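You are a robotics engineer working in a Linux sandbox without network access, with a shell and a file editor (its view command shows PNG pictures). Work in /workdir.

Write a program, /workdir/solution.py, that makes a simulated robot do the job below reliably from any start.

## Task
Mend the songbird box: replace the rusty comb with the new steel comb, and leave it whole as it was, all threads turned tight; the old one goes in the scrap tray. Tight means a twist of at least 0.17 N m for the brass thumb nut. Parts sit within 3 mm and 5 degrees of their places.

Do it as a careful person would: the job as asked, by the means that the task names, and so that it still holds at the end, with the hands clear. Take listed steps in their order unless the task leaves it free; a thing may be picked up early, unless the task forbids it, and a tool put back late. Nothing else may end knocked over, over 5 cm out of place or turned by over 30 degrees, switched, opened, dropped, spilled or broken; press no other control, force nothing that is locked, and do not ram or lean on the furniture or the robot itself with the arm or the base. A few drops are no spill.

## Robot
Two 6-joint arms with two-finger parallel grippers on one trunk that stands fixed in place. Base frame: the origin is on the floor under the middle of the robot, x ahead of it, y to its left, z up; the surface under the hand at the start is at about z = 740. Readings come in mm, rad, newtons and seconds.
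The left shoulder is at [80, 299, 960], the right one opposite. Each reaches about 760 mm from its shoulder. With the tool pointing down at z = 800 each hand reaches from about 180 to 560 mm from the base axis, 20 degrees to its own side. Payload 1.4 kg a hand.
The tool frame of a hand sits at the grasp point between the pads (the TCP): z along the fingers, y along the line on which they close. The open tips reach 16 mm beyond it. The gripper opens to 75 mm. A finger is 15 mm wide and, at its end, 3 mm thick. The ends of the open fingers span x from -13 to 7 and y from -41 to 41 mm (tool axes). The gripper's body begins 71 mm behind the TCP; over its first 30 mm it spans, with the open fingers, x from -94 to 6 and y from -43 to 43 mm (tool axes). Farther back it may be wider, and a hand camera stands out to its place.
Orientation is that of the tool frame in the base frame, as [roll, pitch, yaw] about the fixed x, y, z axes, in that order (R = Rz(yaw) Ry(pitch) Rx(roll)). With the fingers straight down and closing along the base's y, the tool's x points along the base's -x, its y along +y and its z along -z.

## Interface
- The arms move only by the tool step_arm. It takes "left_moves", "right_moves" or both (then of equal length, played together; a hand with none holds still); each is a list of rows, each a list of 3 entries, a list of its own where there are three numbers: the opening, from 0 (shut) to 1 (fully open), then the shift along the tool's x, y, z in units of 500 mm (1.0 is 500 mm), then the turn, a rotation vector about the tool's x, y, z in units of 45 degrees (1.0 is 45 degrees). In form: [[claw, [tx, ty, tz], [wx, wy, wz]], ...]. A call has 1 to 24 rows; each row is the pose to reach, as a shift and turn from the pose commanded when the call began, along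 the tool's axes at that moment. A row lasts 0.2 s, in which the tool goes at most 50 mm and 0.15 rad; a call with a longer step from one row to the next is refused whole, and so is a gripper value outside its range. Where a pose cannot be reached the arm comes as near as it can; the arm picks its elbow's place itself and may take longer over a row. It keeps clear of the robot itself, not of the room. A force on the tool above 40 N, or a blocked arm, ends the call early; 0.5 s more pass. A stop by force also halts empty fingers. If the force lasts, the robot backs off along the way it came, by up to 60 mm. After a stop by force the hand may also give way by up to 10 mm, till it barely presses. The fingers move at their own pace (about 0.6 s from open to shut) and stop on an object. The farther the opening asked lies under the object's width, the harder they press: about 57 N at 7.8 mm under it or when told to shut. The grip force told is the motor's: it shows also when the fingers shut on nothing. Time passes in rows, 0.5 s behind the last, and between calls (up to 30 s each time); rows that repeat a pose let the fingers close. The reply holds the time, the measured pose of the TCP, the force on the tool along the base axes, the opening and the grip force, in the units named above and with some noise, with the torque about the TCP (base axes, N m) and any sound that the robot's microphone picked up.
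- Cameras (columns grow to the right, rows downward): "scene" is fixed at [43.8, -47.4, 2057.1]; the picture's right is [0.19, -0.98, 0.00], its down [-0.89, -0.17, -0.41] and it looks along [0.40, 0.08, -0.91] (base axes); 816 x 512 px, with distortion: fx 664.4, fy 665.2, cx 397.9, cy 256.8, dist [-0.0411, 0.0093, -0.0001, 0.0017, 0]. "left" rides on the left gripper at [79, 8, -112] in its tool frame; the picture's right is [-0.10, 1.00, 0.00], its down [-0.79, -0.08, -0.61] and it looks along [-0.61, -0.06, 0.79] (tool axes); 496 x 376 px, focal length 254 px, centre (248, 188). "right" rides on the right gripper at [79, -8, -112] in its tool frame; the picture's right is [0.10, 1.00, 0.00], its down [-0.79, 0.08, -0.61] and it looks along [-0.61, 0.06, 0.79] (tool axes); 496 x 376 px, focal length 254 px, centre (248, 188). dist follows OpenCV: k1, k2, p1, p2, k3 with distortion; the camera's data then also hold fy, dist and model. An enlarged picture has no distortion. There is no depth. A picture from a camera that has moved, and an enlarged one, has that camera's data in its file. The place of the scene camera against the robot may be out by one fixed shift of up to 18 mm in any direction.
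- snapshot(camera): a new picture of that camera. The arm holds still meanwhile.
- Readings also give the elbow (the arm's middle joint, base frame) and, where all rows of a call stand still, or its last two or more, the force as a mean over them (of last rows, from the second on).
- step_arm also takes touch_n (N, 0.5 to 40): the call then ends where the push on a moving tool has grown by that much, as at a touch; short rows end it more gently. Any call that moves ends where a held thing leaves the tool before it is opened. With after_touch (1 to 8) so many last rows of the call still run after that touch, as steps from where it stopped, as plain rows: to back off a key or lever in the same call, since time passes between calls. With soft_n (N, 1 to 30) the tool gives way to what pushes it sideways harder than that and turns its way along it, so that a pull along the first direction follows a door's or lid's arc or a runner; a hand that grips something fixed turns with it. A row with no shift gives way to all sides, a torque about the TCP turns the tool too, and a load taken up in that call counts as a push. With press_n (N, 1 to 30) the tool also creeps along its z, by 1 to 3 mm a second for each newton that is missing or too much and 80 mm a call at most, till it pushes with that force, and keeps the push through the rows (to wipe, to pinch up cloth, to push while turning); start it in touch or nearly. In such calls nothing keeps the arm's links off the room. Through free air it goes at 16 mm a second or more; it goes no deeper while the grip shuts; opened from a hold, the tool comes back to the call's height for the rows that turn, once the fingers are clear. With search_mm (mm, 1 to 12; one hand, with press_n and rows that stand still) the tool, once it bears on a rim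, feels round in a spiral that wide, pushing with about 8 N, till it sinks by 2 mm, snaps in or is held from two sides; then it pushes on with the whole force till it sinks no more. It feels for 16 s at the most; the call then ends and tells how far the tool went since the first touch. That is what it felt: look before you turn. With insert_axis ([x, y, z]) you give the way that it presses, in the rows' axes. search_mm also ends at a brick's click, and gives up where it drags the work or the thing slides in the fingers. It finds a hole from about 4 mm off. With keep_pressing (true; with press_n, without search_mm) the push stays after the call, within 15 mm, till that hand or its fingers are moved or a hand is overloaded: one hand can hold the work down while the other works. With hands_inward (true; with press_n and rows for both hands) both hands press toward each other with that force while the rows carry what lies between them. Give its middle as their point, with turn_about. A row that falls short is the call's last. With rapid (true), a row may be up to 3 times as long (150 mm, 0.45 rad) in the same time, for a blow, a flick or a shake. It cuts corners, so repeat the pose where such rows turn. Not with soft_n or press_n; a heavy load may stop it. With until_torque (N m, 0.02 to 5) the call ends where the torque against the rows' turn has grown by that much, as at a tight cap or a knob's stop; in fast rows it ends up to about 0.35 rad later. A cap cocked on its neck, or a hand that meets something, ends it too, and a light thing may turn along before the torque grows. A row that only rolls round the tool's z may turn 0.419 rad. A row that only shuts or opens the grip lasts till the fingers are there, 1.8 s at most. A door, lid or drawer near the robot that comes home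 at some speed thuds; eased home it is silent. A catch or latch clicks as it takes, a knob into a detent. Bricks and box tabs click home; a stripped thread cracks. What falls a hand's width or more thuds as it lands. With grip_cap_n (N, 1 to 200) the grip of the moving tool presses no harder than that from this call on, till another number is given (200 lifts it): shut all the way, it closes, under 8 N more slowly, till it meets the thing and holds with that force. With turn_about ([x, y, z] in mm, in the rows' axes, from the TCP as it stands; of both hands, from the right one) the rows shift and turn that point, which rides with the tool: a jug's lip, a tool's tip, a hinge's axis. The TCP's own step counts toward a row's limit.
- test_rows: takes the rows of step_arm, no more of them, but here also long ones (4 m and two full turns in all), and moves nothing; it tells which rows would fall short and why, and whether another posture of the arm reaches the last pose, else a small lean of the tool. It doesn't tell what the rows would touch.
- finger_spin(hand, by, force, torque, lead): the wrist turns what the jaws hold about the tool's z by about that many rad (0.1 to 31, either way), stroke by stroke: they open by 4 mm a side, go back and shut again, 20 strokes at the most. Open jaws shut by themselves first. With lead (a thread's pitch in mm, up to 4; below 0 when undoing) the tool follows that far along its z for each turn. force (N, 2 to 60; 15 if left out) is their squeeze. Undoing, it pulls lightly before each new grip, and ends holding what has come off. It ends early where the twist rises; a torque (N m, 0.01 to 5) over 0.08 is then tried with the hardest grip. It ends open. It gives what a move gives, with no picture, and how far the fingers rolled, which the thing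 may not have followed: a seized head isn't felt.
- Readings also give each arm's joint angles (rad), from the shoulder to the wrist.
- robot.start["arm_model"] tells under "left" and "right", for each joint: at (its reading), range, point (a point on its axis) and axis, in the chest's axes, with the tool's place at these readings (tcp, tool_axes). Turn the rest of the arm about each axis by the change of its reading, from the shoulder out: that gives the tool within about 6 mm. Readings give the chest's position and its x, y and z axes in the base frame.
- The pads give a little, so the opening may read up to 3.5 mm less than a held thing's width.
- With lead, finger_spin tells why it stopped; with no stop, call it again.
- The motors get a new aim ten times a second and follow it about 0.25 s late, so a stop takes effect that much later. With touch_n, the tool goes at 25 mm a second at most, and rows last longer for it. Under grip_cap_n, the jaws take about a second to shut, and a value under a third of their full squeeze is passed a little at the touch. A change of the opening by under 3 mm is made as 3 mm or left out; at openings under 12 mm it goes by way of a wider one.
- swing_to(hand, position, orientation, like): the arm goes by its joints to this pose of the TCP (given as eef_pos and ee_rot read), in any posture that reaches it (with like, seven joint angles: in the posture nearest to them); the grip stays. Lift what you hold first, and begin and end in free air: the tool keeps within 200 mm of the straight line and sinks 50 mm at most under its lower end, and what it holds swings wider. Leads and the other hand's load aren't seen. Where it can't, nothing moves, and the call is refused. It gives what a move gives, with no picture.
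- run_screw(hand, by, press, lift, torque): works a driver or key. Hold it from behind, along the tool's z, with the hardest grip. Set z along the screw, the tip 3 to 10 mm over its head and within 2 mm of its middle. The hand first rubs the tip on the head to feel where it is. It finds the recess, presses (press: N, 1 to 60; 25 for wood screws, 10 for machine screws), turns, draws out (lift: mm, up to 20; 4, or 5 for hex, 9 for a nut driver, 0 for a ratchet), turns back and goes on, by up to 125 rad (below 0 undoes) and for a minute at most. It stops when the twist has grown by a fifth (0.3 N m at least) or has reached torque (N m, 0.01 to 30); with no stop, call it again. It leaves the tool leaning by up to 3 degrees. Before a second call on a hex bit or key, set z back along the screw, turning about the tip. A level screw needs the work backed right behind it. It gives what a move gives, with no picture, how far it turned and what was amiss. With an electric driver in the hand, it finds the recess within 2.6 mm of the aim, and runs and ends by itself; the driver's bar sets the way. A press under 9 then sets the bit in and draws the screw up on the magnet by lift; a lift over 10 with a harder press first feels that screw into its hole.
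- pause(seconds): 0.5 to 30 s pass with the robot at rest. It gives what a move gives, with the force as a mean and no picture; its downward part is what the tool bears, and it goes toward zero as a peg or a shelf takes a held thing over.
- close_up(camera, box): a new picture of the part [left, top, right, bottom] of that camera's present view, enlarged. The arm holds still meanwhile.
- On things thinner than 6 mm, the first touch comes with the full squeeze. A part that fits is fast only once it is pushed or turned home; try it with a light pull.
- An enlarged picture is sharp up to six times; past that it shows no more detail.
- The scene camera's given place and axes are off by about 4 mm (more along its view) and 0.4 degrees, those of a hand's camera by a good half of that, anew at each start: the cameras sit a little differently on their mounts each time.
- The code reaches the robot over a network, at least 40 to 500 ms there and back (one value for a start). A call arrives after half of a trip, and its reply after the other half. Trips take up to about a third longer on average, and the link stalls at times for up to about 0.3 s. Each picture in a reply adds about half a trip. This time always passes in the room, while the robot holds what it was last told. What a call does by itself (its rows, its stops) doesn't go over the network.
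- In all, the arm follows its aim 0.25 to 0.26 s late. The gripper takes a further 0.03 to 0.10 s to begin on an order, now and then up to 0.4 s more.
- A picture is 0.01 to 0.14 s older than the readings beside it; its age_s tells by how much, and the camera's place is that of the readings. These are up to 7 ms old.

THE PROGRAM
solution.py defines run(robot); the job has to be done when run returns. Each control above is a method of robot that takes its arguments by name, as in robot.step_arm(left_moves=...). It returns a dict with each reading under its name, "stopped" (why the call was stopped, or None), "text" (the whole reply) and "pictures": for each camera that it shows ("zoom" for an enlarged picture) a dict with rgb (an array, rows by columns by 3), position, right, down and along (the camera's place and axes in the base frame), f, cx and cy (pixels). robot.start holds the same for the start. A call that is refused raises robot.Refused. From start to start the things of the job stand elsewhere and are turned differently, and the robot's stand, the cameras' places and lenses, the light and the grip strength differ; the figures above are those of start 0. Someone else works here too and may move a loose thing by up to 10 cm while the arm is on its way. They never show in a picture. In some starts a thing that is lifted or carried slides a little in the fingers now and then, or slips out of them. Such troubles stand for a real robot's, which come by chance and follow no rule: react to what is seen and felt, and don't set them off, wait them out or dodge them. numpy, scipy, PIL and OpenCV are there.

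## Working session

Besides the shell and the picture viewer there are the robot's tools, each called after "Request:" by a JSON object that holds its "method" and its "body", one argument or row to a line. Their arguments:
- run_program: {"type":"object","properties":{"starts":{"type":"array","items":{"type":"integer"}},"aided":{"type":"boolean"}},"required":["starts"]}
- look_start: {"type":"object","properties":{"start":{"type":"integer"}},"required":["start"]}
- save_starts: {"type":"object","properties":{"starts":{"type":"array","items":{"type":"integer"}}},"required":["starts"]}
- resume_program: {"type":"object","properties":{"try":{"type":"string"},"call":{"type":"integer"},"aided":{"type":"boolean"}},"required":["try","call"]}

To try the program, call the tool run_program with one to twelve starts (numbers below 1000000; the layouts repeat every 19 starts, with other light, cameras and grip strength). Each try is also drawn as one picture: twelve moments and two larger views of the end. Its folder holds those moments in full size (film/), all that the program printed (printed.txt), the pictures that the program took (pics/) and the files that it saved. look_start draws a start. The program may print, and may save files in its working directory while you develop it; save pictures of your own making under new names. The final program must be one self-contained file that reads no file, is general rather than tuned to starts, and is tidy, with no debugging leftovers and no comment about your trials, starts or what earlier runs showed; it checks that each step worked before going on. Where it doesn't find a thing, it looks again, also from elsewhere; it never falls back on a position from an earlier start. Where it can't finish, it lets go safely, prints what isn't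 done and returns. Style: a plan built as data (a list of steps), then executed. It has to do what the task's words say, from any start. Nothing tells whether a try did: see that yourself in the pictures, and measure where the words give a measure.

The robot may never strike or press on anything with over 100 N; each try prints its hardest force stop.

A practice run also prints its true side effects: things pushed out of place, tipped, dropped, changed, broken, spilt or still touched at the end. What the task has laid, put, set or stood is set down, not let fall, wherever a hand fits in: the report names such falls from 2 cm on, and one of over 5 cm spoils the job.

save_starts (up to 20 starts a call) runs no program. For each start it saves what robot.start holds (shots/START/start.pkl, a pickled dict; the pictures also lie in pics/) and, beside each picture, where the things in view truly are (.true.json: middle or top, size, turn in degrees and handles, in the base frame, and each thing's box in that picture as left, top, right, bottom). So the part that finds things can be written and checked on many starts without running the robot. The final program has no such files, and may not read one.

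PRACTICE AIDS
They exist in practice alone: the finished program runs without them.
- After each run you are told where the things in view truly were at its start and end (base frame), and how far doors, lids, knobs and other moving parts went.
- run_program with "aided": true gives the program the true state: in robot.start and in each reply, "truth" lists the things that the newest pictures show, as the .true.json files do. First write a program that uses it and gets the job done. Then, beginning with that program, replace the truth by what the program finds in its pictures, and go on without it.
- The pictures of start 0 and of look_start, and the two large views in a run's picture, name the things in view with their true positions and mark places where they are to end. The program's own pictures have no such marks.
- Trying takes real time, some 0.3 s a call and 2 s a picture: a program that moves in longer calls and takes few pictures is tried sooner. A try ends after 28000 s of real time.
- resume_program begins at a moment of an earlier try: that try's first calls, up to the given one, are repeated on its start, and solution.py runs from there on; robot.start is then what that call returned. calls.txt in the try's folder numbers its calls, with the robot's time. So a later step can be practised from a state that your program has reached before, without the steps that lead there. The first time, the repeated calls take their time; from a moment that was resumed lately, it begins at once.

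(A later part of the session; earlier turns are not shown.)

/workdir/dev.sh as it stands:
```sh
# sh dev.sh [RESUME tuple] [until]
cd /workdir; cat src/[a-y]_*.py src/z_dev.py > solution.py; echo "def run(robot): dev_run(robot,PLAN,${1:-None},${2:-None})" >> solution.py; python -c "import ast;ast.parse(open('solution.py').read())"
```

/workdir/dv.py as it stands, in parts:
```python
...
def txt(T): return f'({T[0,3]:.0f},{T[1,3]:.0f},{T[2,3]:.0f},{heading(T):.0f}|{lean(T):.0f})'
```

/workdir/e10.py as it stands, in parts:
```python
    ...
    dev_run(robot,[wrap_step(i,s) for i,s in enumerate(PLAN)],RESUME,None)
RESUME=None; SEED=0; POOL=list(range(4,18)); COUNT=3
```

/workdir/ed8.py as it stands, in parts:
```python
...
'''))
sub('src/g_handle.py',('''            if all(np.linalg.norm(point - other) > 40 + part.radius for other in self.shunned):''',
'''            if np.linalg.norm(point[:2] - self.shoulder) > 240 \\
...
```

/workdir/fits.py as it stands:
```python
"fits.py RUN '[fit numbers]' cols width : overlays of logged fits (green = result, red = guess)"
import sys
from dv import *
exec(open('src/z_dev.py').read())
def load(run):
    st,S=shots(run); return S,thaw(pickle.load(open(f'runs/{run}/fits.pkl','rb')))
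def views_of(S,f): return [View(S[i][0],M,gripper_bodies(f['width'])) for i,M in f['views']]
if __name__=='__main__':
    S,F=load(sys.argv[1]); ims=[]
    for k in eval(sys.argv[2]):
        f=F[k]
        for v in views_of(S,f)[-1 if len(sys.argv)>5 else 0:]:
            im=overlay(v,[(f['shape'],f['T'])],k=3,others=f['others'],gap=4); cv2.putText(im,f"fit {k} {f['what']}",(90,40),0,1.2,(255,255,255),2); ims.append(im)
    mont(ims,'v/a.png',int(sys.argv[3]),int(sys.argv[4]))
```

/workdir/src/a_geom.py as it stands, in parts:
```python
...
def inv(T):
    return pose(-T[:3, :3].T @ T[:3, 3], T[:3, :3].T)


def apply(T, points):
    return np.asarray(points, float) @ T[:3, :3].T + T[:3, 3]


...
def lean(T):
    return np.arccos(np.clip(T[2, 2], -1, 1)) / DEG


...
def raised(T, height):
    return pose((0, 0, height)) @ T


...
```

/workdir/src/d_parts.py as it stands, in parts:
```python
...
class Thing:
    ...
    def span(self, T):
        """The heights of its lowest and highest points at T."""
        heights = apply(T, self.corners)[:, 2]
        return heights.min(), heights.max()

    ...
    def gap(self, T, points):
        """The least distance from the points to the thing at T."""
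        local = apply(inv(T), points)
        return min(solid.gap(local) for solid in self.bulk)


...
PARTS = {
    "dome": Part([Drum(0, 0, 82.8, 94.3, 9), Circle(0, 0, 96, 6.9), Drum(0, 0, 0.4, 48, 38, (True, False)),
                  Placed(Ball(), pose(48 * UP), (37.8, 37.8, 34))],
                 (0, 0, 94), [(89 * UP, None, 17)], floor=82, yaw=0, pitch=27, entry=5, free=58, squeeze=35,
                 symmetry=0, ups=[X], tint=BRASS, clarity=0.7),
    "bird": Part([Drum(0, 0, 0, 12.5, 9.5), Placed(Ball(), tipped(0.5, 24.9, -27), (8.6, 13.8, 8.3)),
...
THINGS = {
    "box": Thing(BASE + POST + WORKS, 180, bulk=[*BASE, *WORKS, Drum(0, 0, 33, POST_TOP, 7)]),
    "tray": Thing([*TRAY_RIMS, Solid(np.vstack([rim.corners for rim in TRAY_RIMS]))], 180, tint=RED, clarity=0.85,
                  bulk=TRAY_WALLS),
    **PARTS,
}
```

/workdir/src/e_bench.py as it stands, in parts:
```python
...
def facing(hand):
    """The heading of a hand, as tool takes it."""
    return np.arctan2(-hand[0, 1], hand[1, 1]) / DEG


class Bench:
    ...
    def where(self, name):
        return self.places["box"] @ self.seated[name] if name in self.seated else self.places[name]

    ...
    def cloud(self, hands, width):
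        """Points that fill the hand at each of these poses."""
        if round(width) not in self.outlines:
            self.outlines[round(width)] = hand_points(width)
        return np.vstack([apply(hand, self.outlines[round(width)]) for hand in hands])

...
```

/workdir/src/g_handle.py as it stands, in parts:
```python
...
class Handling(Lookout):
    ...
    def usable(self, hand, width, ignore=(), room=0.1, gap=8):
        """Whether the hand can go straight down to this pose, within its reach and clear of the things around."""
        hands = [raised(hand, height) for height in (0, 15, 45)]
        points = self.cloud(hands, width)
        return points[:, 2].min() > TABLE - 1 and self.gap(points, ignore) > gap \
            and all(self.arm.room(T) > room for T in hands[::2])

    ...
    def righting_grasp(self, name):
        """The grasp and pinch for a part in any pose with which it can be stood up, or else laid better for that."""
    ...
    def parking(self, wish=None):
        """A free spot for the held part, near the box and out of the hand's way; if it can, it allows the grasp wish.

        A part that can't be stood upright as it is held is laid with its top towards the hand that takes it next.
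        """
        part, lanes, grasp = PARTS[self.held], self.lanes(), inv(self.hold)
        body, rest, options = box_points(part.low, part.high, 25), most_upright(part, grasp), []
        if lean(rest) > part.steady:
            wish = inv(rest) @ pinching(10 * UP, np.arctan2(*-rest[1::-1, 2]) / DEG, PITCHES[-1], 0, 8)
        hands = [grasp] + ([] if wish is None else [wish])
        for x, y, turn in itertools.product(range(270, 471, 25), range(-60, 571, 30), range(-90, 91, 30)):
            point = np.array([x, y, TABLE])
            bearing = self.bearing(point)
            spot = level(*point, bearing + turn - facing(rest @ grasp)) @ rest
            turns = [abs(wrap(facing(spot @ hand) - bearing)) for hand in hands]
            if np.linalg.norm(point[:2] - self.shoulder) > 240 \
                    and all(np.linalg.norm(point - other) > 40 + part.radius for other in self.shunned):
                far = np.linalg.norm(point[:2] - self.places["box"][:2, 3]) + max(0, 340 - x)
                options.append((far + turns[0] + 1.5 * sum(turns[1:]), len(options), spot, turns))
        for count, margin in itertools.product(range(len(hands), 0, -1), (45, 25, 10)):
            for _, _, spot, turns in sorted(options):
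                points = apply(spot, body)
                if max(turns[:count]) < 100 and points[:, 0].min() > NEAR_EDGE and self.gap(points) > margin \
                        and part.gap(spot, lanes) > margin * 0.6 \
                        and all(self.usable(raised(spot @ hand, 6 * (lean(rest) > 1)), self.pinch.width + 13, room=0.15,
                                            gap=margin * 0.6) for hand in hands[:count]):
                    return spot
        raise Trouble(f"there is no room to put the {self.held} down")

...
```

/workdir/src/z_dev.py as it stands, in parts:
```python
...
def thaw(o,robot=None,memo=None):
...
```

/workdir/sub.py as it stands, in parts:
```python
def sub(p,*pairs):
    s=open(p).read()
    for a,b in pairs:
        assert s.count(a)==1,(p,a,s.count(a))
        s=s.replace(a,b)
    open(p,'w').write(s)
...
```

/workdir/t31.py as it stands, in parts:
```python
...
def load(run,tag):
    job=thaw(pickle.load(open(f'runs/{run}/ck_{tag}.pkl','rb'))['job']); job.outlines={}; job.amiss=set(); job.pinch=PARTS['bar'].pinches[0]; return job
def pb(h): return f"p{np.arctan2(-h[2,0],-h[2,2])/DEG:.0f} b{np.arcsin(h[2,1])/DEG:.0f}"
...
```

```bash
cd /workdir && cat > t43.py <<'E'
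from t31 import *
for tag in ('8r276','8r300','8r324'):
    job=thaw(pickle.load(open(f'runs/032_start147/ck_{tag}.pkl','rb'))['job']); job.outlines={}; name='far nut'
    job.lost.pop(name); job.lying.add(name); T=inv(job.places['box'])@job.places[name]; print(tag,txt(T),'mid',apply(T,PARTS[name].middle),'span',PARTS[name].span(T),'gap to box',THINGS['box'].gap(np.eye(4),apply(T,PARTS[name].corners)))
    us=job.usable
    for less in (0,4,7):
        job.usable=lambda hand,w,*a: us(hand,w-less,*a)
        try: g,p=job.righting_grasp(name); h=job.where(name)@g; print('  ',less,pb(h),round(facing(h)),p.point)
        except Trouble as e: print('  ',less,e); job.lost.pop(name); job.lying.add(name)
E
python t43.py; python fits.py 032_start147 "[49,50,52,53,55]" 3 600
```

```text
8r276 (-2,-17,49,-27|179) mid [ -1.99 -17.2   41.82] span (np.float64(34.704309289355656), np.float64(48.89143422800721)) gap to box 0.0
   0 the far nut lies where the fingers can't take it
   4 the far nut lies where the fingers can't take it
   7 the far nut lies where the fingers can't take it
8r300 (-3,-18,50,-69|180) mid [ -2.69 -17.65  42.85] span (np.float64(35.80577764755529), np.float64(49.87649051780212)) gap to box 0.0
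   0 the far nut lies where the fingers can't take it
   4 the far nut lies where the fingers can't take it
   7 the far nut lies where the fingers can't take it
8r324 (-2,-17,49,-60|179) mid [ -2.47 -17.38  42.49] span (np.float64(35.36926835822031), np.float64(49.55220665632033)) gap to box 0.0
   0 the far nut lies where the fingers can't take it
   4 the far nut lies where the fingers can't take it
   7 the far nut lies where the fingers can't take it
```

View /workdir/v/a.png

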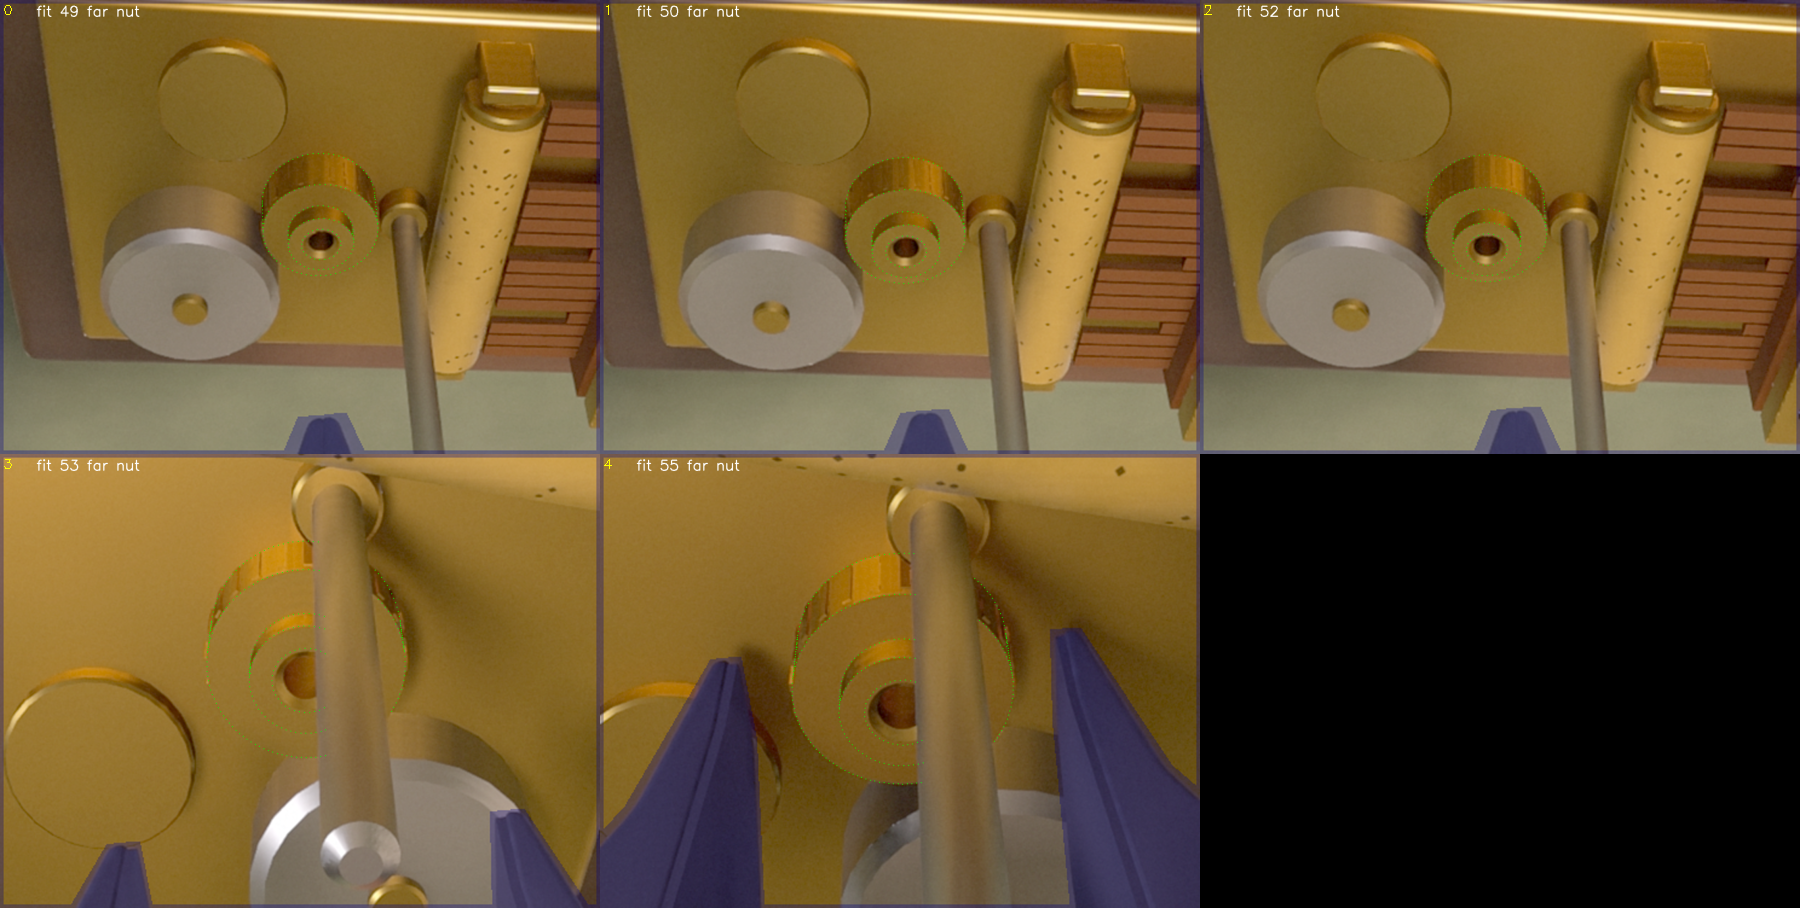

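```bash
cd /workdir && cp -r src old/src_ctx8 && cat sub.py && cat > ed9.py <<'E'
from sub import *
sub('src/g_handle.py','''        hands = [grasp] + ([] if wish is None else [wish])
        for x, y, turn''','''        hands, width = [grasp] + ([] if wish is None else [wish]), self.pinch.width + 13
        lifts = [max(6 * (lean(rest) > 1), -self.cloud([rest @ hand], width)[:, 2].min()) for hand in hands]
        for x, y, turn''')
sub('src/g_handle.py','''                        and all(self.usable(raised(spot @ hand, 6 * (lean(rest) > 1)), self.pinch.width + 13, room=0.15,
                                            gap=margin * 0.6) for hand in hands[:count]):''','''                        and all(self.usable(raised(spot @ hand, lift), width, room=0.15, gap=margin * 0.6)
                                for hand, lift in zip(hands[:count], lifts)):''')
E
python ed9.py && sh dev.sh && python - <<'E'
from t31 import *
job=thaw(pickle.load(open('runs/032_start144/ck_9r313.pkl','rb'))['job']); job.outlines={}
print(txt(job.parking()))
E
head -5 runs/032_start141/calls.txt; grep -n "torque" runs/032_start141/calls.txt | head -3 | cut -c1-300; ls runs/032_start141 | grep -v ck_
```

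```text
def sub(p,*pairs):
    s=open(p).read()
    for a,b in pairs:
        assert s.count(a)==1,(p,a,s.count(a))
        s=s.replace(a,b)
    open(p,'w').write(s)
def between(p,a,b,new):
    s=open(p).read(); i=s.index(a); j=s.index(b,i) if b else len(s); open(p,'w').write(s[:i]+new+s[j:])
1 2.6 s step_arm
2 6.0 s step_arm
3 7.4 s step_arm
4 7.4 s snapshot
5 7.6 s close_up
calls.txt
dbg.txt
film
film.png
fits.pkl
log.pkl
pics
printed.txt
solution.pyTraceback (most recent call last):
  File "/workdir/ed9.py", line 2, in <module>
    sub('src/g_handle.py','''        hands = [grasp] + ([] if wish is None else [wish])
    ~~~^^^^^^^^^^^^^^^^^^^^^^^^^^^^^^^^^^^^^^^^^^^^^^^^^^^^^^^^^^^^^^^^^^^^^^^^^^^^^^^^
            for x, y, turn''','''        hands, width = [grasp] + ([] if wish is None else [wish]), self.pinch.width + 13
            ^^^^^^^^^^^^^^^^^^^^^^^^^^^^^^^^^^^^^^^^^^^^^^^^^^^^^^^^^^^^^^^^^^^^^^^^^^^^^^^^^^^^^^^^^^^^^^^^^^^^^^^^^^^^^
            lifts = [max(6 * (lean(rest) > 1), -self.cloud([rest @ hand], width)[:, 2].min()) for hand in hands]
            ^^^^^^^^^^^^^^^^^^^^^^^^^^^^^^^^^^^^^^^^^^^^^^^^^^^^^^^^^^^^^^^^^^^^^^^^^^^^^^^^^^^^^^^^^^^^^^^^^^^^
            for x, y, turn''')
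            ^^^^^^^^^^^^^^^^^^
  File "/workdir/sub.py", line 3, in sub
    for a,b in pairs:
        ^^^
ValueError: too many values to unpack (expected 2)
```

```bash
cd /workdir && cat > ed9.py <<'E'
from sub import *
sub('src/g_handle.py',('''        hands = [grasp] + ([] if wish is None else [wish])
        for x, y, turn''','''        hands, width = [grasp] + ([] if wish is None else [wish]), self.pinch.width + 13
        lifts = [max(6 * (lean(rest) > 1), -self.cloud([rest @ hand], width)[:, 2].min()) for hand in hands]
        for x, y, turn'''),
('''                        and all(self.usable(raised(spot @ hand, 6 * (lean(rest) > 1)), self.pinch.width + 13, room=0.15,
                                            gap=margin * 0.6) for hand in hands[:count]):''','''                        and all(self.usable(raised(spot @ hand, lift), width, room=0.15, gap=margin * 0.6)
                                for hand, lift in zip(hands[:count], lifts)):'''))
E
python ed9.py && sh dev.sh && python - <<'E'
from t31 import *
job=thaw(pickle.load(open('runs/032_start144/ck_9r313.pkl','rb'))['job']); job.outlines={}
print(txt(job.parking()))
E
sed -i 's/^RESUME=None; SEED=0; POOL=list(range(4,18)); COUNT=3/RESUME=None; SEED=5; POOL=[9,10,11,12]; COUNT=2/' e10.py && cat src/[a-y]_*.py src/z_dev.py e10.py > solution.py; tail -1 solution.py
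```

```text
(470,480,740,24|0)
RESUME=None; SEED=5; POOL=[9,10,11,12]; COUNT=2
```

Request:
{"method": "run_program", "body": {
  "starts": [8,9,10,11,12,13,14,15,17,18],
  "aided": true
}}

```text
start 8: the simulator could not run this start; take another

start 9: the program ran to its end; ended at 662 s after 376 calls; force stops 0; side effects: none; picture: runs/033_start9/film.png
truly, at the start (base frame, mm): songbird box middle [480.0, 240.0, 800.0], turned -90.0 degrees; steel comb middle [636.0, 504.0, 752.0], turned 59.0 degrees; walnut cover middle [480.0, 240.0, 808.0], turned -90.0 degrees; clear dome middle [480.0, 240.0, 882.0], turned -90.0 degrees; yellow bird middle [480.0, 244.0, 871.0], turned -90.0 degrees; scrap tray top [567.0, 57.0, 744.0], turned -102.0 degrees; scrap tray middle [567.0, 57.0, 751.0], turned -102.0 degrees; spares board middle [587.0, 465.0, 746.0], turned -114.0 degrees
truly, at the end (base frame, mm): songbird box middle [480.0, 241.0, 800.0], turned -90.0 degrees; steel comb middle [636.0, 504.0, 752.0], turned 59.0 degrees; clamp bar middle [456.0, 345.0, 744.0], turned 86.0 degrees; walnut cover middle [352.0, -29.0, 782.0], turned -138.0 degrees; clear dome middle [406.0, 419.0, 788.0], turned -72.0 degrees; brass thumb nut middle [333.0, 240.0, 747.0], turned -85.0 degrees; brass thumb nut middle [336.0, 328.0, 747.0], turned -126.0 degrees; yellow bird middle [331.0, 151.0, 760.0], turned -57.0 degrees; rusty comb middle [452.0, 96.0, 746.0], turned -116.0 degrees; scrap tray top [567.0, 57.0, 744.0], turned -102.0 degrees; spares board middle [587.0, 465.0, 746.0], turned -114.0 degrees
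falls at [9, 10]
take the bar off: the bar slipped out of the fingers
take the bar off: something is in the way of the bar
take the bar off: something is in the way of the bar
take the bar off: something is in the way of the bar
take the bar off: something is in the way of the bar
take the bar off: something is in the way of the bar
take the bar off: something is in the way of the bar
take the bar off: something is in the way of the bar
NOT DONE take the bar off

start 10: the simulator could not run this start; take another

start 11: the simulator could not run this start; take another

start 12: the program ran to its end; ended at 1042 s after 561 calls; force stops 7, the hardest at 46 N; side effects: wm worn is still touched; picture: runs/033_start12/film.png
truly, at the start (base frame, mm): songbird box middle [480.0, 240.0, 800.0], turned -90.0 degrees; steel comb middle [583.0, 485.0, 752.0], turned 157.0 degrees; walnut cover middle [480.0, 240.0, 808.0], turned -90.0 degrees; clear dome middle [480.0, 240.0, 882.0], turned -90.0 degrees; yellow bird middle [480.0, 244.0, 871.0], turned -90.0 degrees; scrap tray top [557.0, 21.0, 744.0], turned -79.0 degrees; scrap tray middle [557.0, 21.0, 751.0], turned -79.0 degrees; spares board middle [527.0, 449.0, 746.0], turned -104.0 degrees
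truly, at the end (base frame, mm): songbird box middle [480.0, 240.0, 800.0], turned -90.0 degrees; steel comb middle [584.0, 485.0, 752.0], turned 157.0 degrees; clamp bar middle [345.0, 203.0, 744.0], turned -91.0 degrees; walnut cover middle [337.0, -35.0, 782.0], turned -141.0 degrees; clear dome middle [380.0, 417.0, 788.0], turned 75.0 degrees; brass thumb nut middle [351.0, 296.0, 747.0], turned -73.0 degrees; brass thumb nut middle [474.0, 473.0, 753.0], turned -89.0 degrees; yellow bird middle [348.0, 144.0, 760.0], turned -58.0 degrees; rusty comb middle [304.0, 383.0, 973.0], turned -92.0 degrees; scrap tray top [557.0, 21.0, 744.0], turned -79.0 degrees; spares board middle [528.0, 449.0, 746.0], turned -104.0 degrees
falls at [9, 11]
take the dome off: the dome slipped out of the fingers
take the far nut off: the far nut slipped out of the fingers
take the far nut off: the far nut is not where it was
take the far nut off: the far nut is not where it was
take the bar off: the bar slipped out of the fingers
take the bar off: the bar lies where the fingers can't take it
take the bar off: the arm was stopped: a move was cut short
take the bar off: the arm was stopped: a move was cut short
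take the bar off: the arm was stopped: a move was cut short
take the bar off: the arm was stopped: a move was cut short
take the bar off: the arm was stopped: a move was cut short
take the bar off: the arm was stopped: a move was cut short
NOT DONE take the bar off

start 13: the simulator could not run this start; take another

start 14: the program ran to its end; ended at 1183 s after 822 calls; force stops 0; side effects: none; picture: runs/033_start14/film.png
truly, at the start (base frame, mm): songbird box middle [530.0, 190.0, 800.0], turned -90.0 degrees; steel comb middle [595.0, 500.0, 752.0], turned -114.0 degrees; walnut cover middle [530.0, 190.0, 808.0], turned -90.0 degrees; clear dome middle [530.0, 190.0, 882.0], turned -90.0 degrees; yellow bird middle [530.0, 194.0, 871.0], turned -90.0 degrees; scrap tray top [607.0, 1.0, 744.0], turned -90.0 degrees; scrap tray middle [607.0, 1.0, 751.0], turned -90.0 degrees
truly, at the end (base frame, mm): songbird box middle [531.0, 190.0, 800.0], turned -90.0 degrees; steel comb middle [297.0, 395.0, 746.0], turned -9.0 degrees; clamp bar middle [312.0, 388.0, 747.0], turned 172.0 degrees; walnut cover middle [434.0, 416.0, 782.0], turned -72.0 degrees; clear dome middle [362.0, 146.0, 788.0], turned -116.0 degrees; brass thumb nut middle [463.0, 28.0, 747.0], turned -74.0 degrees; brass thumb nut middle [363.0, 27.0, 747.0], turned -112.0 degrees; yellow bird middle [392.0, 266.0, 760.0], turned -5.0 degrees; rusty comb middle [605.0, 0.0, 750.0], turned -118.0 degrees; scrap tray top [607.0, 1.0, 744.0], turned -90.0 degrees; spares board middle [615.0, 448.0, 746.0], turned -76.0 degrees
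falls at [11, 12]
put the steel comb on: the steel comb slipped out of the fingers
put the bar on: the bar slipped out of the fingers
put the bar on: the bar does not sit in its place
put the bar on: the bar does not go on
put the bar on: something is in the way of the bar
put the bar on: something is in the way of the bar
put the bar on: the bar does not go on
put the bar on: something is in the way of the bar
put the bar on: something is in the way of the bar
NOT DONE put the bar on

start 15: the program ran to its end; ended at 2861 s after 1452 calls; force stops 0; side effects: none; picture: runs/033_start15/film.png
truly, at the start (base frame, mm): songbird box middle [530.0, 190.0, 800.0], turned -90.0 degrees; steel comb middle [579.0, 433.0, 756.0], turned 45.0 degrees; walnut cover middle [530.0, 190.0, 808.0], turned -90.0 degrees; clear dome middle [530.0, 190.0, 882.0], turned -90.0 degrees; yellow bird middle [530.0, 194.0, 871.0], turned -90.0 degrees; scrap tray top [622.0, 15.0, 744.0], turned -93.0 degrees; scrap tray middle [622.0, 15.0, 751.0], turned -93.0 degrees
truly, at the end (base frame, mm): songbird box middle [489.0, 209.0, 800.0], turned -96.0 degrees; steel comb middle [579.0, 433.0, 756.0], turned 45.0 degrees; clamp bar middle [439.0, 448.0, 744.0], turned -68.0 degrees; walnut cover middle [382.0, -32.0, 782.0], turned -136.0 degrees; clear dome middle [365.0, 148.0, 788.0], turned -116.0 degrees; brass thumb nut middle [465.0, 357.0, 747.0], turned -62.0 degrees; brass thumb nut middle [390.0, 358.0, 747.0], turned -63.0 degrees; yellow bird middle [393.0, 267.0, 760.0], turned -5.0 degrees; rusty comb middle [520.0, 225.0, 802.0], turned 154.0 degrees; scrap tray top [622.0, 15.0, 744.0], turned -93.0 degrees; spares board middle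 [609.0, 444.0, 746.0], turned -77.0 degrees
falls at [10, 12]
put the rusty comb in the scrap tray: the rusty comb slipped out of the fingers
put the rusty comb in the scrap tray: the rusty comb slipped out of the fingers
put the rusty comb in the scrap tray: the rusty comb is nowhere to be seen
put the rusty comb in the scrap tray: the rusty comb lies where the fingers can't take it
put the rusty comb in the scrap tray: the rusty comb lies where the fingers can't take it
put the rusty comb in the scrap tray: the rusty comb is nowhere to be seen
put the rusty comb in the scrap tray: the fingers missed the rusty comb
put the rusty comb in the scrap tray: the rusty comb is nowhere to be seen
NOT DONE put the rusty comb in the scrap tray

start 17: the program ran to its end; ended at 944 s after 618 calls; force stops 0; side effects: wm worn is still touched; picture: runs/033_start17/film.png
truly, at the start (base frame, mm): songbird box middle [530.0, 190.0, 800.0], turned -90.0 degrees; steel comb middle [682.0, 463.0, 749.0], turned 78.0 degrees; walnut cover middle [530.0, 190.0, 808.0], turned -90.0 degrees; clear dome middle [530.0, 190.0, 882.0], turned -90.0 degrees; yellow bird middle [530.0, 194.0, 871.0], turned -90.0 degrees; scrap tray top [608.0, -25.0, 744.0], turned -90.0 degrees; scrap tray middle [608.0, -25.0, 751.0], turned -90.0 degrees; spares board middle [586.0, 442.0, 746.0], turned -55.0 degrees
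truly, at the end (base frame, mm): songbird box middle [530.0, 190.0, 800.0], turned -90.0 degrees; steel comb middle [682.0, 463.0, 749.0], turned 78.0 degrees; clamp bar middle [439.0, 229.0, 759.0], turned -96.0 degrees; walnut cover middle [409.0, 412.0, 782.0], turned -72.0 degrees; clear dome middle [359.0, 139.0, 788.0], turned -117.0 degrees; brass thumb nut middle [453.0, 19.0, 747.0], turned -86.0 degrees; brass thumb nut middle [380.0, -12.0, 747.0], turned -106.0 degrees; yellow bird middle [394.0, 261.0, 760.0], turned -6.0 degrees; rusty comb middle [290.0, 383.0, 984.0], turned -91.0 degrees; scrap tray top [608.0, -25.0, 744.0], turned -90.0 degrees; spares board middle [586.0, 442.0, 746.0], turned -55.0 degrees
falls at [9, 12]
take the bar off: the bar slipped out of the fingers
take the bar off: the fingers missed the bar
take the bar off: something is in the way of the bar
take the bar off: something is in the way of the bar
take the bar off: something is in the way of the bar
take the bar off: something is in the way of the bar
take the bar off: something is in the way of the bar
take the bar off: something is in the way of the bar
NOT DONE take the bar off

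start 18: the simulator could not run this start; take another
```

```bash
cd /workdir; df -h /workdir /tmp | cat; free -m; du -sh runs; ls runs | grep 033; for s in 8 10 11 13 18; do ls runs/033_start$s 2>/dev/null | wc -l; tail -2 runs/033_start$s/dbg.txt 2>/dev/null | cut -c1-200; done; for s in 9 12 14 15 17; do echo == $s; grep -E "^!!" runs/033_start$s/dbg.txt | cut -c1-220; done
```

```text
Filesystem      Size  Used Avail Use% Mounted on
/dev/vda        252G   14G   68G  18% /
/dev/vda        252G   14G   68G  18% /
               total        used        free      shared  buff/cache   available
Mem:            3984         398        3576          13         264        3586
Swap:              0           0           0
12G	runs
033_start10
033_start11
033_start12
033_start13
033_start14
033_start15
033_start17
033_start18
033_start8
033_start9
21
#495 9r  t=814 p=[467.3, 264.2, 901.1] F=[0.2, -0.4, -1.6] Tz=0.0 w=28.1 
#496 11r  t=817 p=[385.3, 291.0, 948.2] F=[0.6, -0.6, -0.0] Tz=0.0 w=0.0 
20
    guess False (712,219,740,60|0) -> (711,217,743,69|18) -0.67 31 311
#397 17r  t=805 p=[597.7, 243.8, 845.4] F=[-1.1, 1.3, 0.3] Tz=-0.03 w=0.0 
19
#496 9r  t=904 p=[408.0, 380.0, 888.6] F=[0.3, 0.2, -1.5] Tz=0.02 w=28.1 
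#497 10r  t=907 p=[329.9, 379.5, 977.6] F=[2.1, 0.1, 0.5] Tz=0.04 w=0.0 
20
    guess False (466,195,797,0|180) -> (468,195,798,-119|179) 0.41 38 432
    guess False (462,176,784,173|0) -> (469,178,775,176|4) 0.22 28 368
25
  inspect rusty comb fit95 pic[273] share=0.35 n=355 d=[-3.69  0.65 -3.55  1.83 -1.84 -0.37]
#574 24r  t=911 p=[515.5, 45.6, 890.5] F=[-12.7, 10.4, -7.6] Tz=-0.05 w=4.3 
== 9
!! FOUND steel comb (639,498,740,150|0) mid [644. 508. 747.] [('steel comb', [636.0, 504.0, 752.0], 59.0, 0)]
!! LET FALL bar (467,318,823,0|4)
!! TROUBLE take the bar off the bar slipped out of the fingers
!! TROUBLE take the bar off something is in the way of the bar
!! TROUBLE take the bar off something is in the way of the bar
!! TROUBLE take the bar off something is in the way of the bar
!! TROUBLE take the bar off something is in the way of the bar
!! TROUBLE take the bar off something is in the way of the bar
!! TROUBLE take the bar off something is in the way of the bar
!! TROUBLE take the bar off something is in the way of the bar
== 12
!! FOUND steel comb (583,492,745,-111|2) mid [572. 496. 752.] [('steel comb', [583.0, 485.0, 752.0], 157.0, 0)]
!! TROUBLE take the dome off the dome slipped out of the fingers
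!! FOUND dome (318,358,778,-87|90) mid [316. 406. 778.] [('clear dome', [324.0, 401.0, 778.0], -179.0, 90)]
!! FOUND dome (395,422,743,0|0) mid [395. 422. 791.] [('clear dome', [402.0, 415.0, 788.0], 54.0, 0)]
!! TROUBLE take the far nut off the far nut slipped out of the fingers
!! FOUND far nut (455,355,755,-25|179) mid [455. 355. 748.] [('walnut cover', [337.0, -35.0, 782.0], -141.0, 0), ('brass thumb nu', [504.0, 296.0, 833.0], 18.0, 1)]
!! FOUND far nut (297,245,752,108|90) mid [299. 238. 752.] [('walnut cover', [337.0, -35.0, 782.0], -141.0, 0), ('brass thumb nu', [301.0, 235.0, 752.0], -163.0, 90)]
!! FOUND far nut (299,244,740,-0|0) mid [299. 244. 747.] [('walnut cover', [337.0, -35.0, 782.0], -141.0, 0), ('brass thumb nu', [300.0, 240.0, 747.0], -129.0, 0)]
!! TROUBLE take the far nut off the far nut is not where it was
!! FOUND far nut (471,481,746,-0|1) mid [471. 481. 753.] [('walnut cover', [337.0, -35.0, 782.0], -141.0, 0), ('brass thumb nu', [475.0, 472.0, 753.0], -77.0, 0)]
!! TROUBLE take the far nut off the far nut is not where it was
!! FOUND far nut (469,479,747,-0|1) mid [469. 479. 754.] [('walnut cover', [337.0, -35.0, 782.0], -141.0, 0), ('brass thumb nu', [473.0, 473.0, 753.0], -83.0, 0)]
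!! LET FALL bar (436,291,870,2|1)
!! TROUBLE take the bar off the bar slipped out of the fingers
!! FOUND bar (461,322,794,-173|103) mid [461. 326. 793.] [('clamp bar', [343.0, 204.0, 744.0], -91.0, 0)]
!! TROUBLE take the bar off the bar lies where the fingers can't take it
!! TROUBLE take the bar off the arm was stopped: a move was cut short
!! TROUBLE take the bar off the arm was stopped: a move was cut short
!! TROUBLE take the bar off the arm was stopped: a move was cut short
!! TROUBLE take the bar off the arm was stopped: a move was cut short
!! TROUBLE take the bar off the arm was stopped: a move was cut short
!! TROUBLE take the bar off the arm was stopped: a move was cut short
== 14
!! FOUND steel comb (608,513,745,-24|8) mid [603. 503. 753.] [('steel comb', [595.0, 500.0, 752.0], -114.0, 8)]
!! LET FALL steel comb (545,520,764,-23|8)
!! TROUBLE put the steel comb on the steel comb slipped out of the fingers
!! FOUND steel comb (547,523,742,-23|9) mid [543. 513. 750.] [('steel comb', [532.0, 510.0, 750.0], -113.0, 9)]
!! LET FALL bar (536,246,829,-0|0)
!! TROUBLE put the bar on the bar slipped out of the fingers
!! TROUBLE put the bar on the bar does not sit in its place
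!! TROUBLE put the bar on the bar does not go on
!! TROUBLE put the bar on something is in the way of the bar
!! TROUBLE put the bar on something is in the way of the bar
!! TROUBLE put the bar on the bar does not go on
!! TROUBLE put the bar on something is in the way of the bar
!! TROUBLE put the bar on something is in the way of the bar
== 15
!! FOUND steel comb (580,425,747,134|11) mid [588. 432. 756.] [('steel comb', [579.0, 433.0, 756.0], 45.0, 11)]
!! LET FALL rusty comb (520,250,851,0|4)
!! TROUBLE put the rusty comb in the scrap tray the rusty comb slipped out of the fingers
!! TROUBLE put the rusty comb in the scrap tray the rusty comb slipped out of the fingers
!! TROUBLE put the rusty comb in the scrap tray the rusty comb is nowhere to be seen
!! FOUND rusty comb (492,227,764,173|4) mid [493. 238. 771.] [('rusty comb', [516.0, 226.0, 802.0], 148.0, 142)]
!! TROUBLE put the rusty comb in the scrap tray the rusty comb lies where the fingers can't take it
!! FOUND rusty comb (494,267,768,-4|12) mid [495. 255. 774.] [('rusty comb', [516.0, 226.0, 802.0], 148.0, 142)]
!! TROUBLE put the rusty comb in the scrap tray the rusty comb lies where the fingers can't take it
!! TROUBLE put the rusty comb in the scrap tray the rusty comb is nowhere to be seen
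!! FOUND rusty comb (477,225,790,174|1) mid [478. 236. 796.] [('rusty comb', [516.0, 226.0, 802.0], 148.0, 142)]
!! TROUBLE put the rusty comb in the scrap tray the fingers missed the rusty comb
!! TROUBLE put the rusty comb in the scrap tray the rusty comb is nowhere to be seen
== 17
!! FOUND steel comb (683,468,745,170|6) mid [686. 480. 751.] [('steel comb', [682.0, 463.0, 749.0], 78.0, 6)]
!! LET FALL bar (517,230,836,1|2)
!! TROUBLE take the bar off the bar slipped out of the fingers
!! TROUBLE take the bar off the fingers missed the bar
!! TROUBLE take the bar off something is in the way of the bar
!! TROUBLE take the bar off something is in the way of the bar
!! TROUBLE take the bar off something is in the way of the bar
!! TROUBLE take the bar off something is in the way of the bar
!! TROUBLE take the bar off something is in the way of the bar
!! TROUBLE take the bar off something is in the way of the bar
```

```bash
cd /workdir && for s in 8 10 11 13 18 9 12 14 15 17; do echo "== $s $(stat -c %y runs/033_start$s/ck_0.pkl | cut -c12-19) .. $(stat -c %y runs/033_start$s/dbg.txt | cut -c12-19) pics $(ls runs/033_start$s/pics 2>/dev/null| wc -l)"; done; for s in 8 10 11 13 18; do echo == $s; grep -E "^!!" runs/033_start$s/dbg.txt | cut -c1-180 | tail -n +2; done; dmesg 2>/dev/null | tail -5
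```

```text
== 8 04:45:10 .. 05:10:35 pics 490
== 10 04:45:47 .. 05:10:57 pics 360
== 11 04:46:19 .. 05:10:42 pics 472
== 13 04:45:10 .. 05:40:55 pics 354
== 18 04:45:45 .. 05:10:57 pics 554
== 9 04:45:10 .. 05:05:31 pics 246
== 12 04:45:45 .. 05:46:43 pics 414
== 14 04:45:10 .. 05:51:35 pics 610
== 15 04:46:15 .. 06:39:50 pics 2246
== 17 04:45:45 .. 05:42:13 pics 692
== 8
!! TROUBLE take the dome off the dome slipped out of the fingers
!! LET FALL bar (479,245,851,1|2)
!! TROUBLE take the bar off the bar slipped out of the fingers
!! FOUND bar (521,338,742,-16|5) mid [522. 338. 746.] [('clamp bar', [526.0, 335.0, 744.0], 74.0, 180)]
!! LET FALL rusty comb (511,204,844,0|3)
!! TROUBLE put the rusty comb in the scrap tray the rusty comb slipped out of the fingers
!! TROUBLE put the rusty comb in the scrap tray the rusty comb slipped out of the fingers
!! TROUBLE put the rusty comb in the scrap tray the fingers missed the rusty comb
!! FOUND rusty comb (501,270,754,112|179) mid [504. 282. 747.] [('rusty comb', [505.0, 277.0, 746.0], 76.0, 180)]
!! TROUBLE put the rusty comb in the scrap tray the rusty comb lies where the fingers can't take it
== 10
!! TROUBLE put the rusty comb in the scrap tray the rusty comb slipped out of the fingers
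!! FOUND rusty comb (632,241,753,127|180) mid [643. 244. 747.] [('rusty comb', [639.0, 251.0, 746.0], 15.0, 180)]
!! TROUBLE put the rusty comb in the scrap tray the rusty comb lies where the fingers can't take it
!! FOUND rusty comb (632,238,753,79|180) mid [643. 241. 747.] [('rusty comb', [639.0, 251.0, 746.0], 15.0, 180)]
!! TROUBLE put the rusty comb in the scrap tray the rusty comb lies where the fingers can't take it
!! FOUND rusty comb (632,239,753,109|180) mid [643. 242. 747.] [('rusty comb', [639.0, 251.0, 746.0], 15.0, 180)]
!! TROUBLE put the rusty comb in the scrap tray the rusty comb lies where the fingers can't take it
!! FOUND rusty comb (632,238,753,66|180) mid [643. 241. 747.] [('rusty comb', [639.0, 251.0, 746.0], 15.0, 180)]
!! TROUBLE put the rusty comb in the scrap tray the rusty comb lies where the fingers can't take it
== 11
!! LET FALL steel comb (583,436,800,-169|18)
!! TROUBLE put the steel comb on the steel comb slipped out of the fingers
!! FOUND steel comb (571,443,745,-171|1) mid [570. 455. 751.] [('steel comb', [581.0, 449.0, 752.0], 98.0, 0)]
!! LET FALL bar (397,381,808,21|0)
!! TROUBLE put the bar on the bar slipped out of the fingers
== 13
!! TROUBLE take the bar off the bar slipped out of the fingers
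!! FOUND bar (520,207,777,-177|86) mid [520. 211. 777.] [('clamp bar', [528.0, 196.0, 825.0], -90.0, 1)]
!! TROUBLE take the bar off the bar lies where the fingers can't take it
!! TROUBLE take the bar off something is in the way of the bar
!! TROUBLE put the rusty comb in the scrap tray the fingers missed the rusty comb
!! TROUBLE put the rusty comb in the scrap tray the rusty comb slipped out of the fingers
== 18
!! LET FALL bar (508,247,848,-0|2)
!! TROUBLE take the bar off the bar slipped out of the fingers
!! TROUBLE take the bar off something is in the way of the bar
!! TROUBLE take the bar off something is in the way of the bar
!! TROUBLE take the bar off something is in the way of the bar
!! TROUBLE take the bar off something is in the way of the bar
!! TROUBLE put the rusty comb in the scrap tray the fingers missed the rusty comb
!! TROUBLE put the rusty comb in the scrap tray the rusty comb slipped out of the fingers
!! TROUBLE put the rusty comb in the scrap tray the rusty comb slipped out of the fingers
!! TROUBLE put the rusty comb in the scrap tray the rusty comb slipped out of the fingers
!! TROUBLE put the rusty comb in the scrap tray the rusty comb slipped out of the fingers
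```

```bash
cd /workdir && awk '/LET FALL/,/== step 9r3[5-9]/' runs/033_start9/dbg.txt | grep -v "guess\|grain\|tray_spot" | cut -c1-170 | head -60
```

```text
!! LET FALL bar (467,318,823,0|4)
#271 3r  t=484 p=[457.6, 314.4, 835.8] F=[1.9, -0.3, -0.6] Tz=0.02 w=29.2 
#272 3r  t=485 p=[457.6, 314.5, 835.8] F=[0.3, -0.2, -0.4] Tz=0.0 w=0.0 
!! TROUBLE take the bar off the bar slipped out of the fingers
== step 9r272 at call 272 real 925s cpu 50s: recover
#273 2r  t=486 p=[457.9, 314.2, 834.9] F=[-0.3, 0.2, 0.6] Tz=-0.04 w=0.0 
#274 3r  t=487 p=[457.4, 314.2, 834.0] F=[1.6, 0.1, 0.2] Tz=0.01 w=28.1 
#275 9r  t=490 p=[457.6, 314.9, 889.4] F=[-0.1, -0.3, -1.1] Tz=0.04 w=28.1 
#276 9r  t=492 p=[447.7, 311.7, 878.2] F=[1.6, -0.5, -0.1] Tz=0.03 w=28.1 
  sight box fit55 pic[96, 97] share=0.66 n=1861 d=[0.37 1.21 0.6  0.06 0.07 0.16]
    gauge bar share 0.80 n 258 [  0.01   2.53 -15.1    7.84  -0.28   0.02]
#279 9r  t=496 p=[477.1, 297.0, 843.9] F=[-4.3, 0.0, 0.2] Tz=0.01 w=28.1 
  sight box fit56 pic[98, 99] share=0.68 n=2172 d=[-0.16  0.15 -0.73  0.01 -0.05 -0.13]
#282 5r  t=498 p=[476.4, 296.6, 813.0] F=[0.2, -0.1, 0.8] Tz=-0.06 w=28.1 
  sight box fit57 pic[100, 101] share=0.67 n=2171 d=[-0.03 -0.38 -0.11  0.03 -0.02 -0.17]
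#285 4r  t=500 p=[477.2, 298.1, 801.3] F=[1.9, -0.3, 1.3] Tz=0.01 w=28.1 
  sight box fit58 pic[102, 103] share=0.66 n=2113 d=[-0.05  1.6  -0.04  0.09  0.07  0.04]
#288 2r  t=502 p=[477.1, 296.5, 800.4] F=[-1.1, 0.2, 0.8] Tz=-0.03 w=28.1 
#289 2r  t=503 p=[477.0, 297.3, 800.1] F=[0.2, -0.1, 2.6] Tz=0.03 w=28.1 
#290 3r  t=504 p=[477.4, 295.9, 800.9] F=[-1.2, -0.0, 1.5] Tz=-0.01 w=17.2 
#291 3r  t=506 p=[477.5, 296.4, 800.4] F=[0.1, -0.1, 1.0] Tz=-0.02 w=25.3 
#292 4r  t=507 p=[477.5, 296.4, 800.4] F=[-1.1, -0.0, 0.6] Tz=0.05 w=25.3 
#293 3r  t=509 p=[478.2, 296.5, 801.6] F=[-1.7, -0.2, 0.9] Tz=0.01 w=17.4 
#294 3r  t=510 p=[478.5, 297.0, 802.0] F=[-0.2, -0.2, 0.7] Tz=0.02 w=25.3 
#295 4r  t=512 p=[477.1, 297.5, 801.0] F=[1.4, -0.4, -0.0] Tz=0.03 w=25.3 
#296 3r  t=513 p=[476.4, 296.4, 801.4] F=[2.0, -0.2, -0.1] Tz=0.01 w=17.2 
#297 5r  t=514 p=[474.9, 295.7, 806.4] F=[1.9, -0.6, -2.7] Tz=-0.02 w=17.2 
#298 4r  t=516 p=[474.8, 294.9, 814.4] F=[0.3, 0.3, -3.5] Tz=0.0 w=17.2 
#299 3r  t=517 p=[474.8, 294.8, 827.3] F=[0.0, 0.2, -2.7] Tz=-0.02 w=17.2 
  inspect bar fit59 pic[104] share=0.57 n=253 d=[-10.84   0.69  12.8   -1.21   5.27  -1.18]
  parking -> (345,510,740,35|0) hand 36 0.8s
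#301 17r  t=522 p=[339.6, 505.6, 766.9] F=[0.1, -0.8, 0.6] Tz=0.05 w=17.2 
  inspect bar fit60 pic[105] share=0.54 n=222 d=[ 0.04  0.04  0.08 -0.04 -0.01  0.08]
#303 3r  t=524 p=[340.9, 505.2, 759.0] F=[-2.3, -1.1, 5.9] Tz=0.0 w=17.2 
#304 6r  t=526 p=[340.5, 506.0, 758.6] F=[-5.7, -4.4, 18.8] Tz=-0.01 w=17.2 
  lower [] -> 13.60840124629442
!! TROUBLE take the bar off something is in the way of the bar
== step 9r304 at call 304 real 988s cpu 54s: recover
#305 8r  t=528 p=[337.7, 502.8, 787.9] F=[0.7, -0.4, -2.1] Tz=-0.01 w=17.2 
  parking -> (420,540,740,33|0) hand 34 0.7s
#306 13r  t=532 p=[412.1, 535.4, 767.4] F=[-4.5, -2.0, -0.3] Tz=0.03 w=17.2 
  inspect bar fit61 pic[106] share=0.60 n=218 d=[ 1.19 -0.15 -1.2  -0.21  2.88  0.35]
#308 3r  t=534 p=[413.1, 535.1, 758.7] F=[1.6, 1.3, 5.1] Tz=0.01 w=17.2 
#309 6r  t=536 p=[413.2, 535.1, 758.2] F=[-3.2, -1.6, 12.6] Tz=0.0 w=17.1 
  lower [] -> 11.638686490405007
!! TROUBLE take the bar off something is in the way of the bar
== step 9r309 at call 309 real 1004s cpu 55s: recover
#310 8r  t=538 p=[407.9, 530.9, 784.0] F=[0.8, 0.6, -2.3] Tz=0.01 w=17.1 
  parking -> (270,180,740,-91|0) hand -90 0.9s
#311 24r  t=544 p=[262.0, 176.0, 772.4] F=[-0.3, 0.7, -0.3] Tz=-0.02 w=17.1 
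  inspect bar fit62 pic[107] share=0.64 n=219 d=[-1.34 -0.05  0.88 -0.02  2.42 -0.15]
#313 3r  t=546 p=[261.4, 174.6, 758.6] F=[-2.7, 1.3, 8.8] Tz=-0.05 w=17.2 
#314 6r  t=548 p=[259.3, 174.5, 756.2] F=[-5.3, 6.7, 33.1] Tz=-0.28 w=17.2 
  lower [] -> 8.812267276068155
#315 5r  t=549 p=[261.1, 173.8, 758.3] F=[-2.2, 2.5, 6.3] Tz=-0.01 w=17.2 
#316 3r  t=551 p=[260.6, 173.6, 757.7] F=[-1.5, 1.8, 3.7] Tz=-0.05 w=26.2 
#317 5r  t=552 p=[258.8, 175.1, 783.9] F=[-0.8, -0.5, -1.0] Tz=0.01 w=26.2 
  sight bar fit63 pic[108] share=0.44 n=251 d=[12.98  1.86  1.06  0.06 -0.05  0.68]
#319 6r  t=554 p=[262.8, 172.0, 799.5] F=[-1.6, 0.7, 0.0] Tz=-0.04 w=29.2 
  sight bar fit64 pic[109] share=0.51 n=430 d=[ 0.05  0.12 -0.03 -0.06  0.01 -0.03]
```

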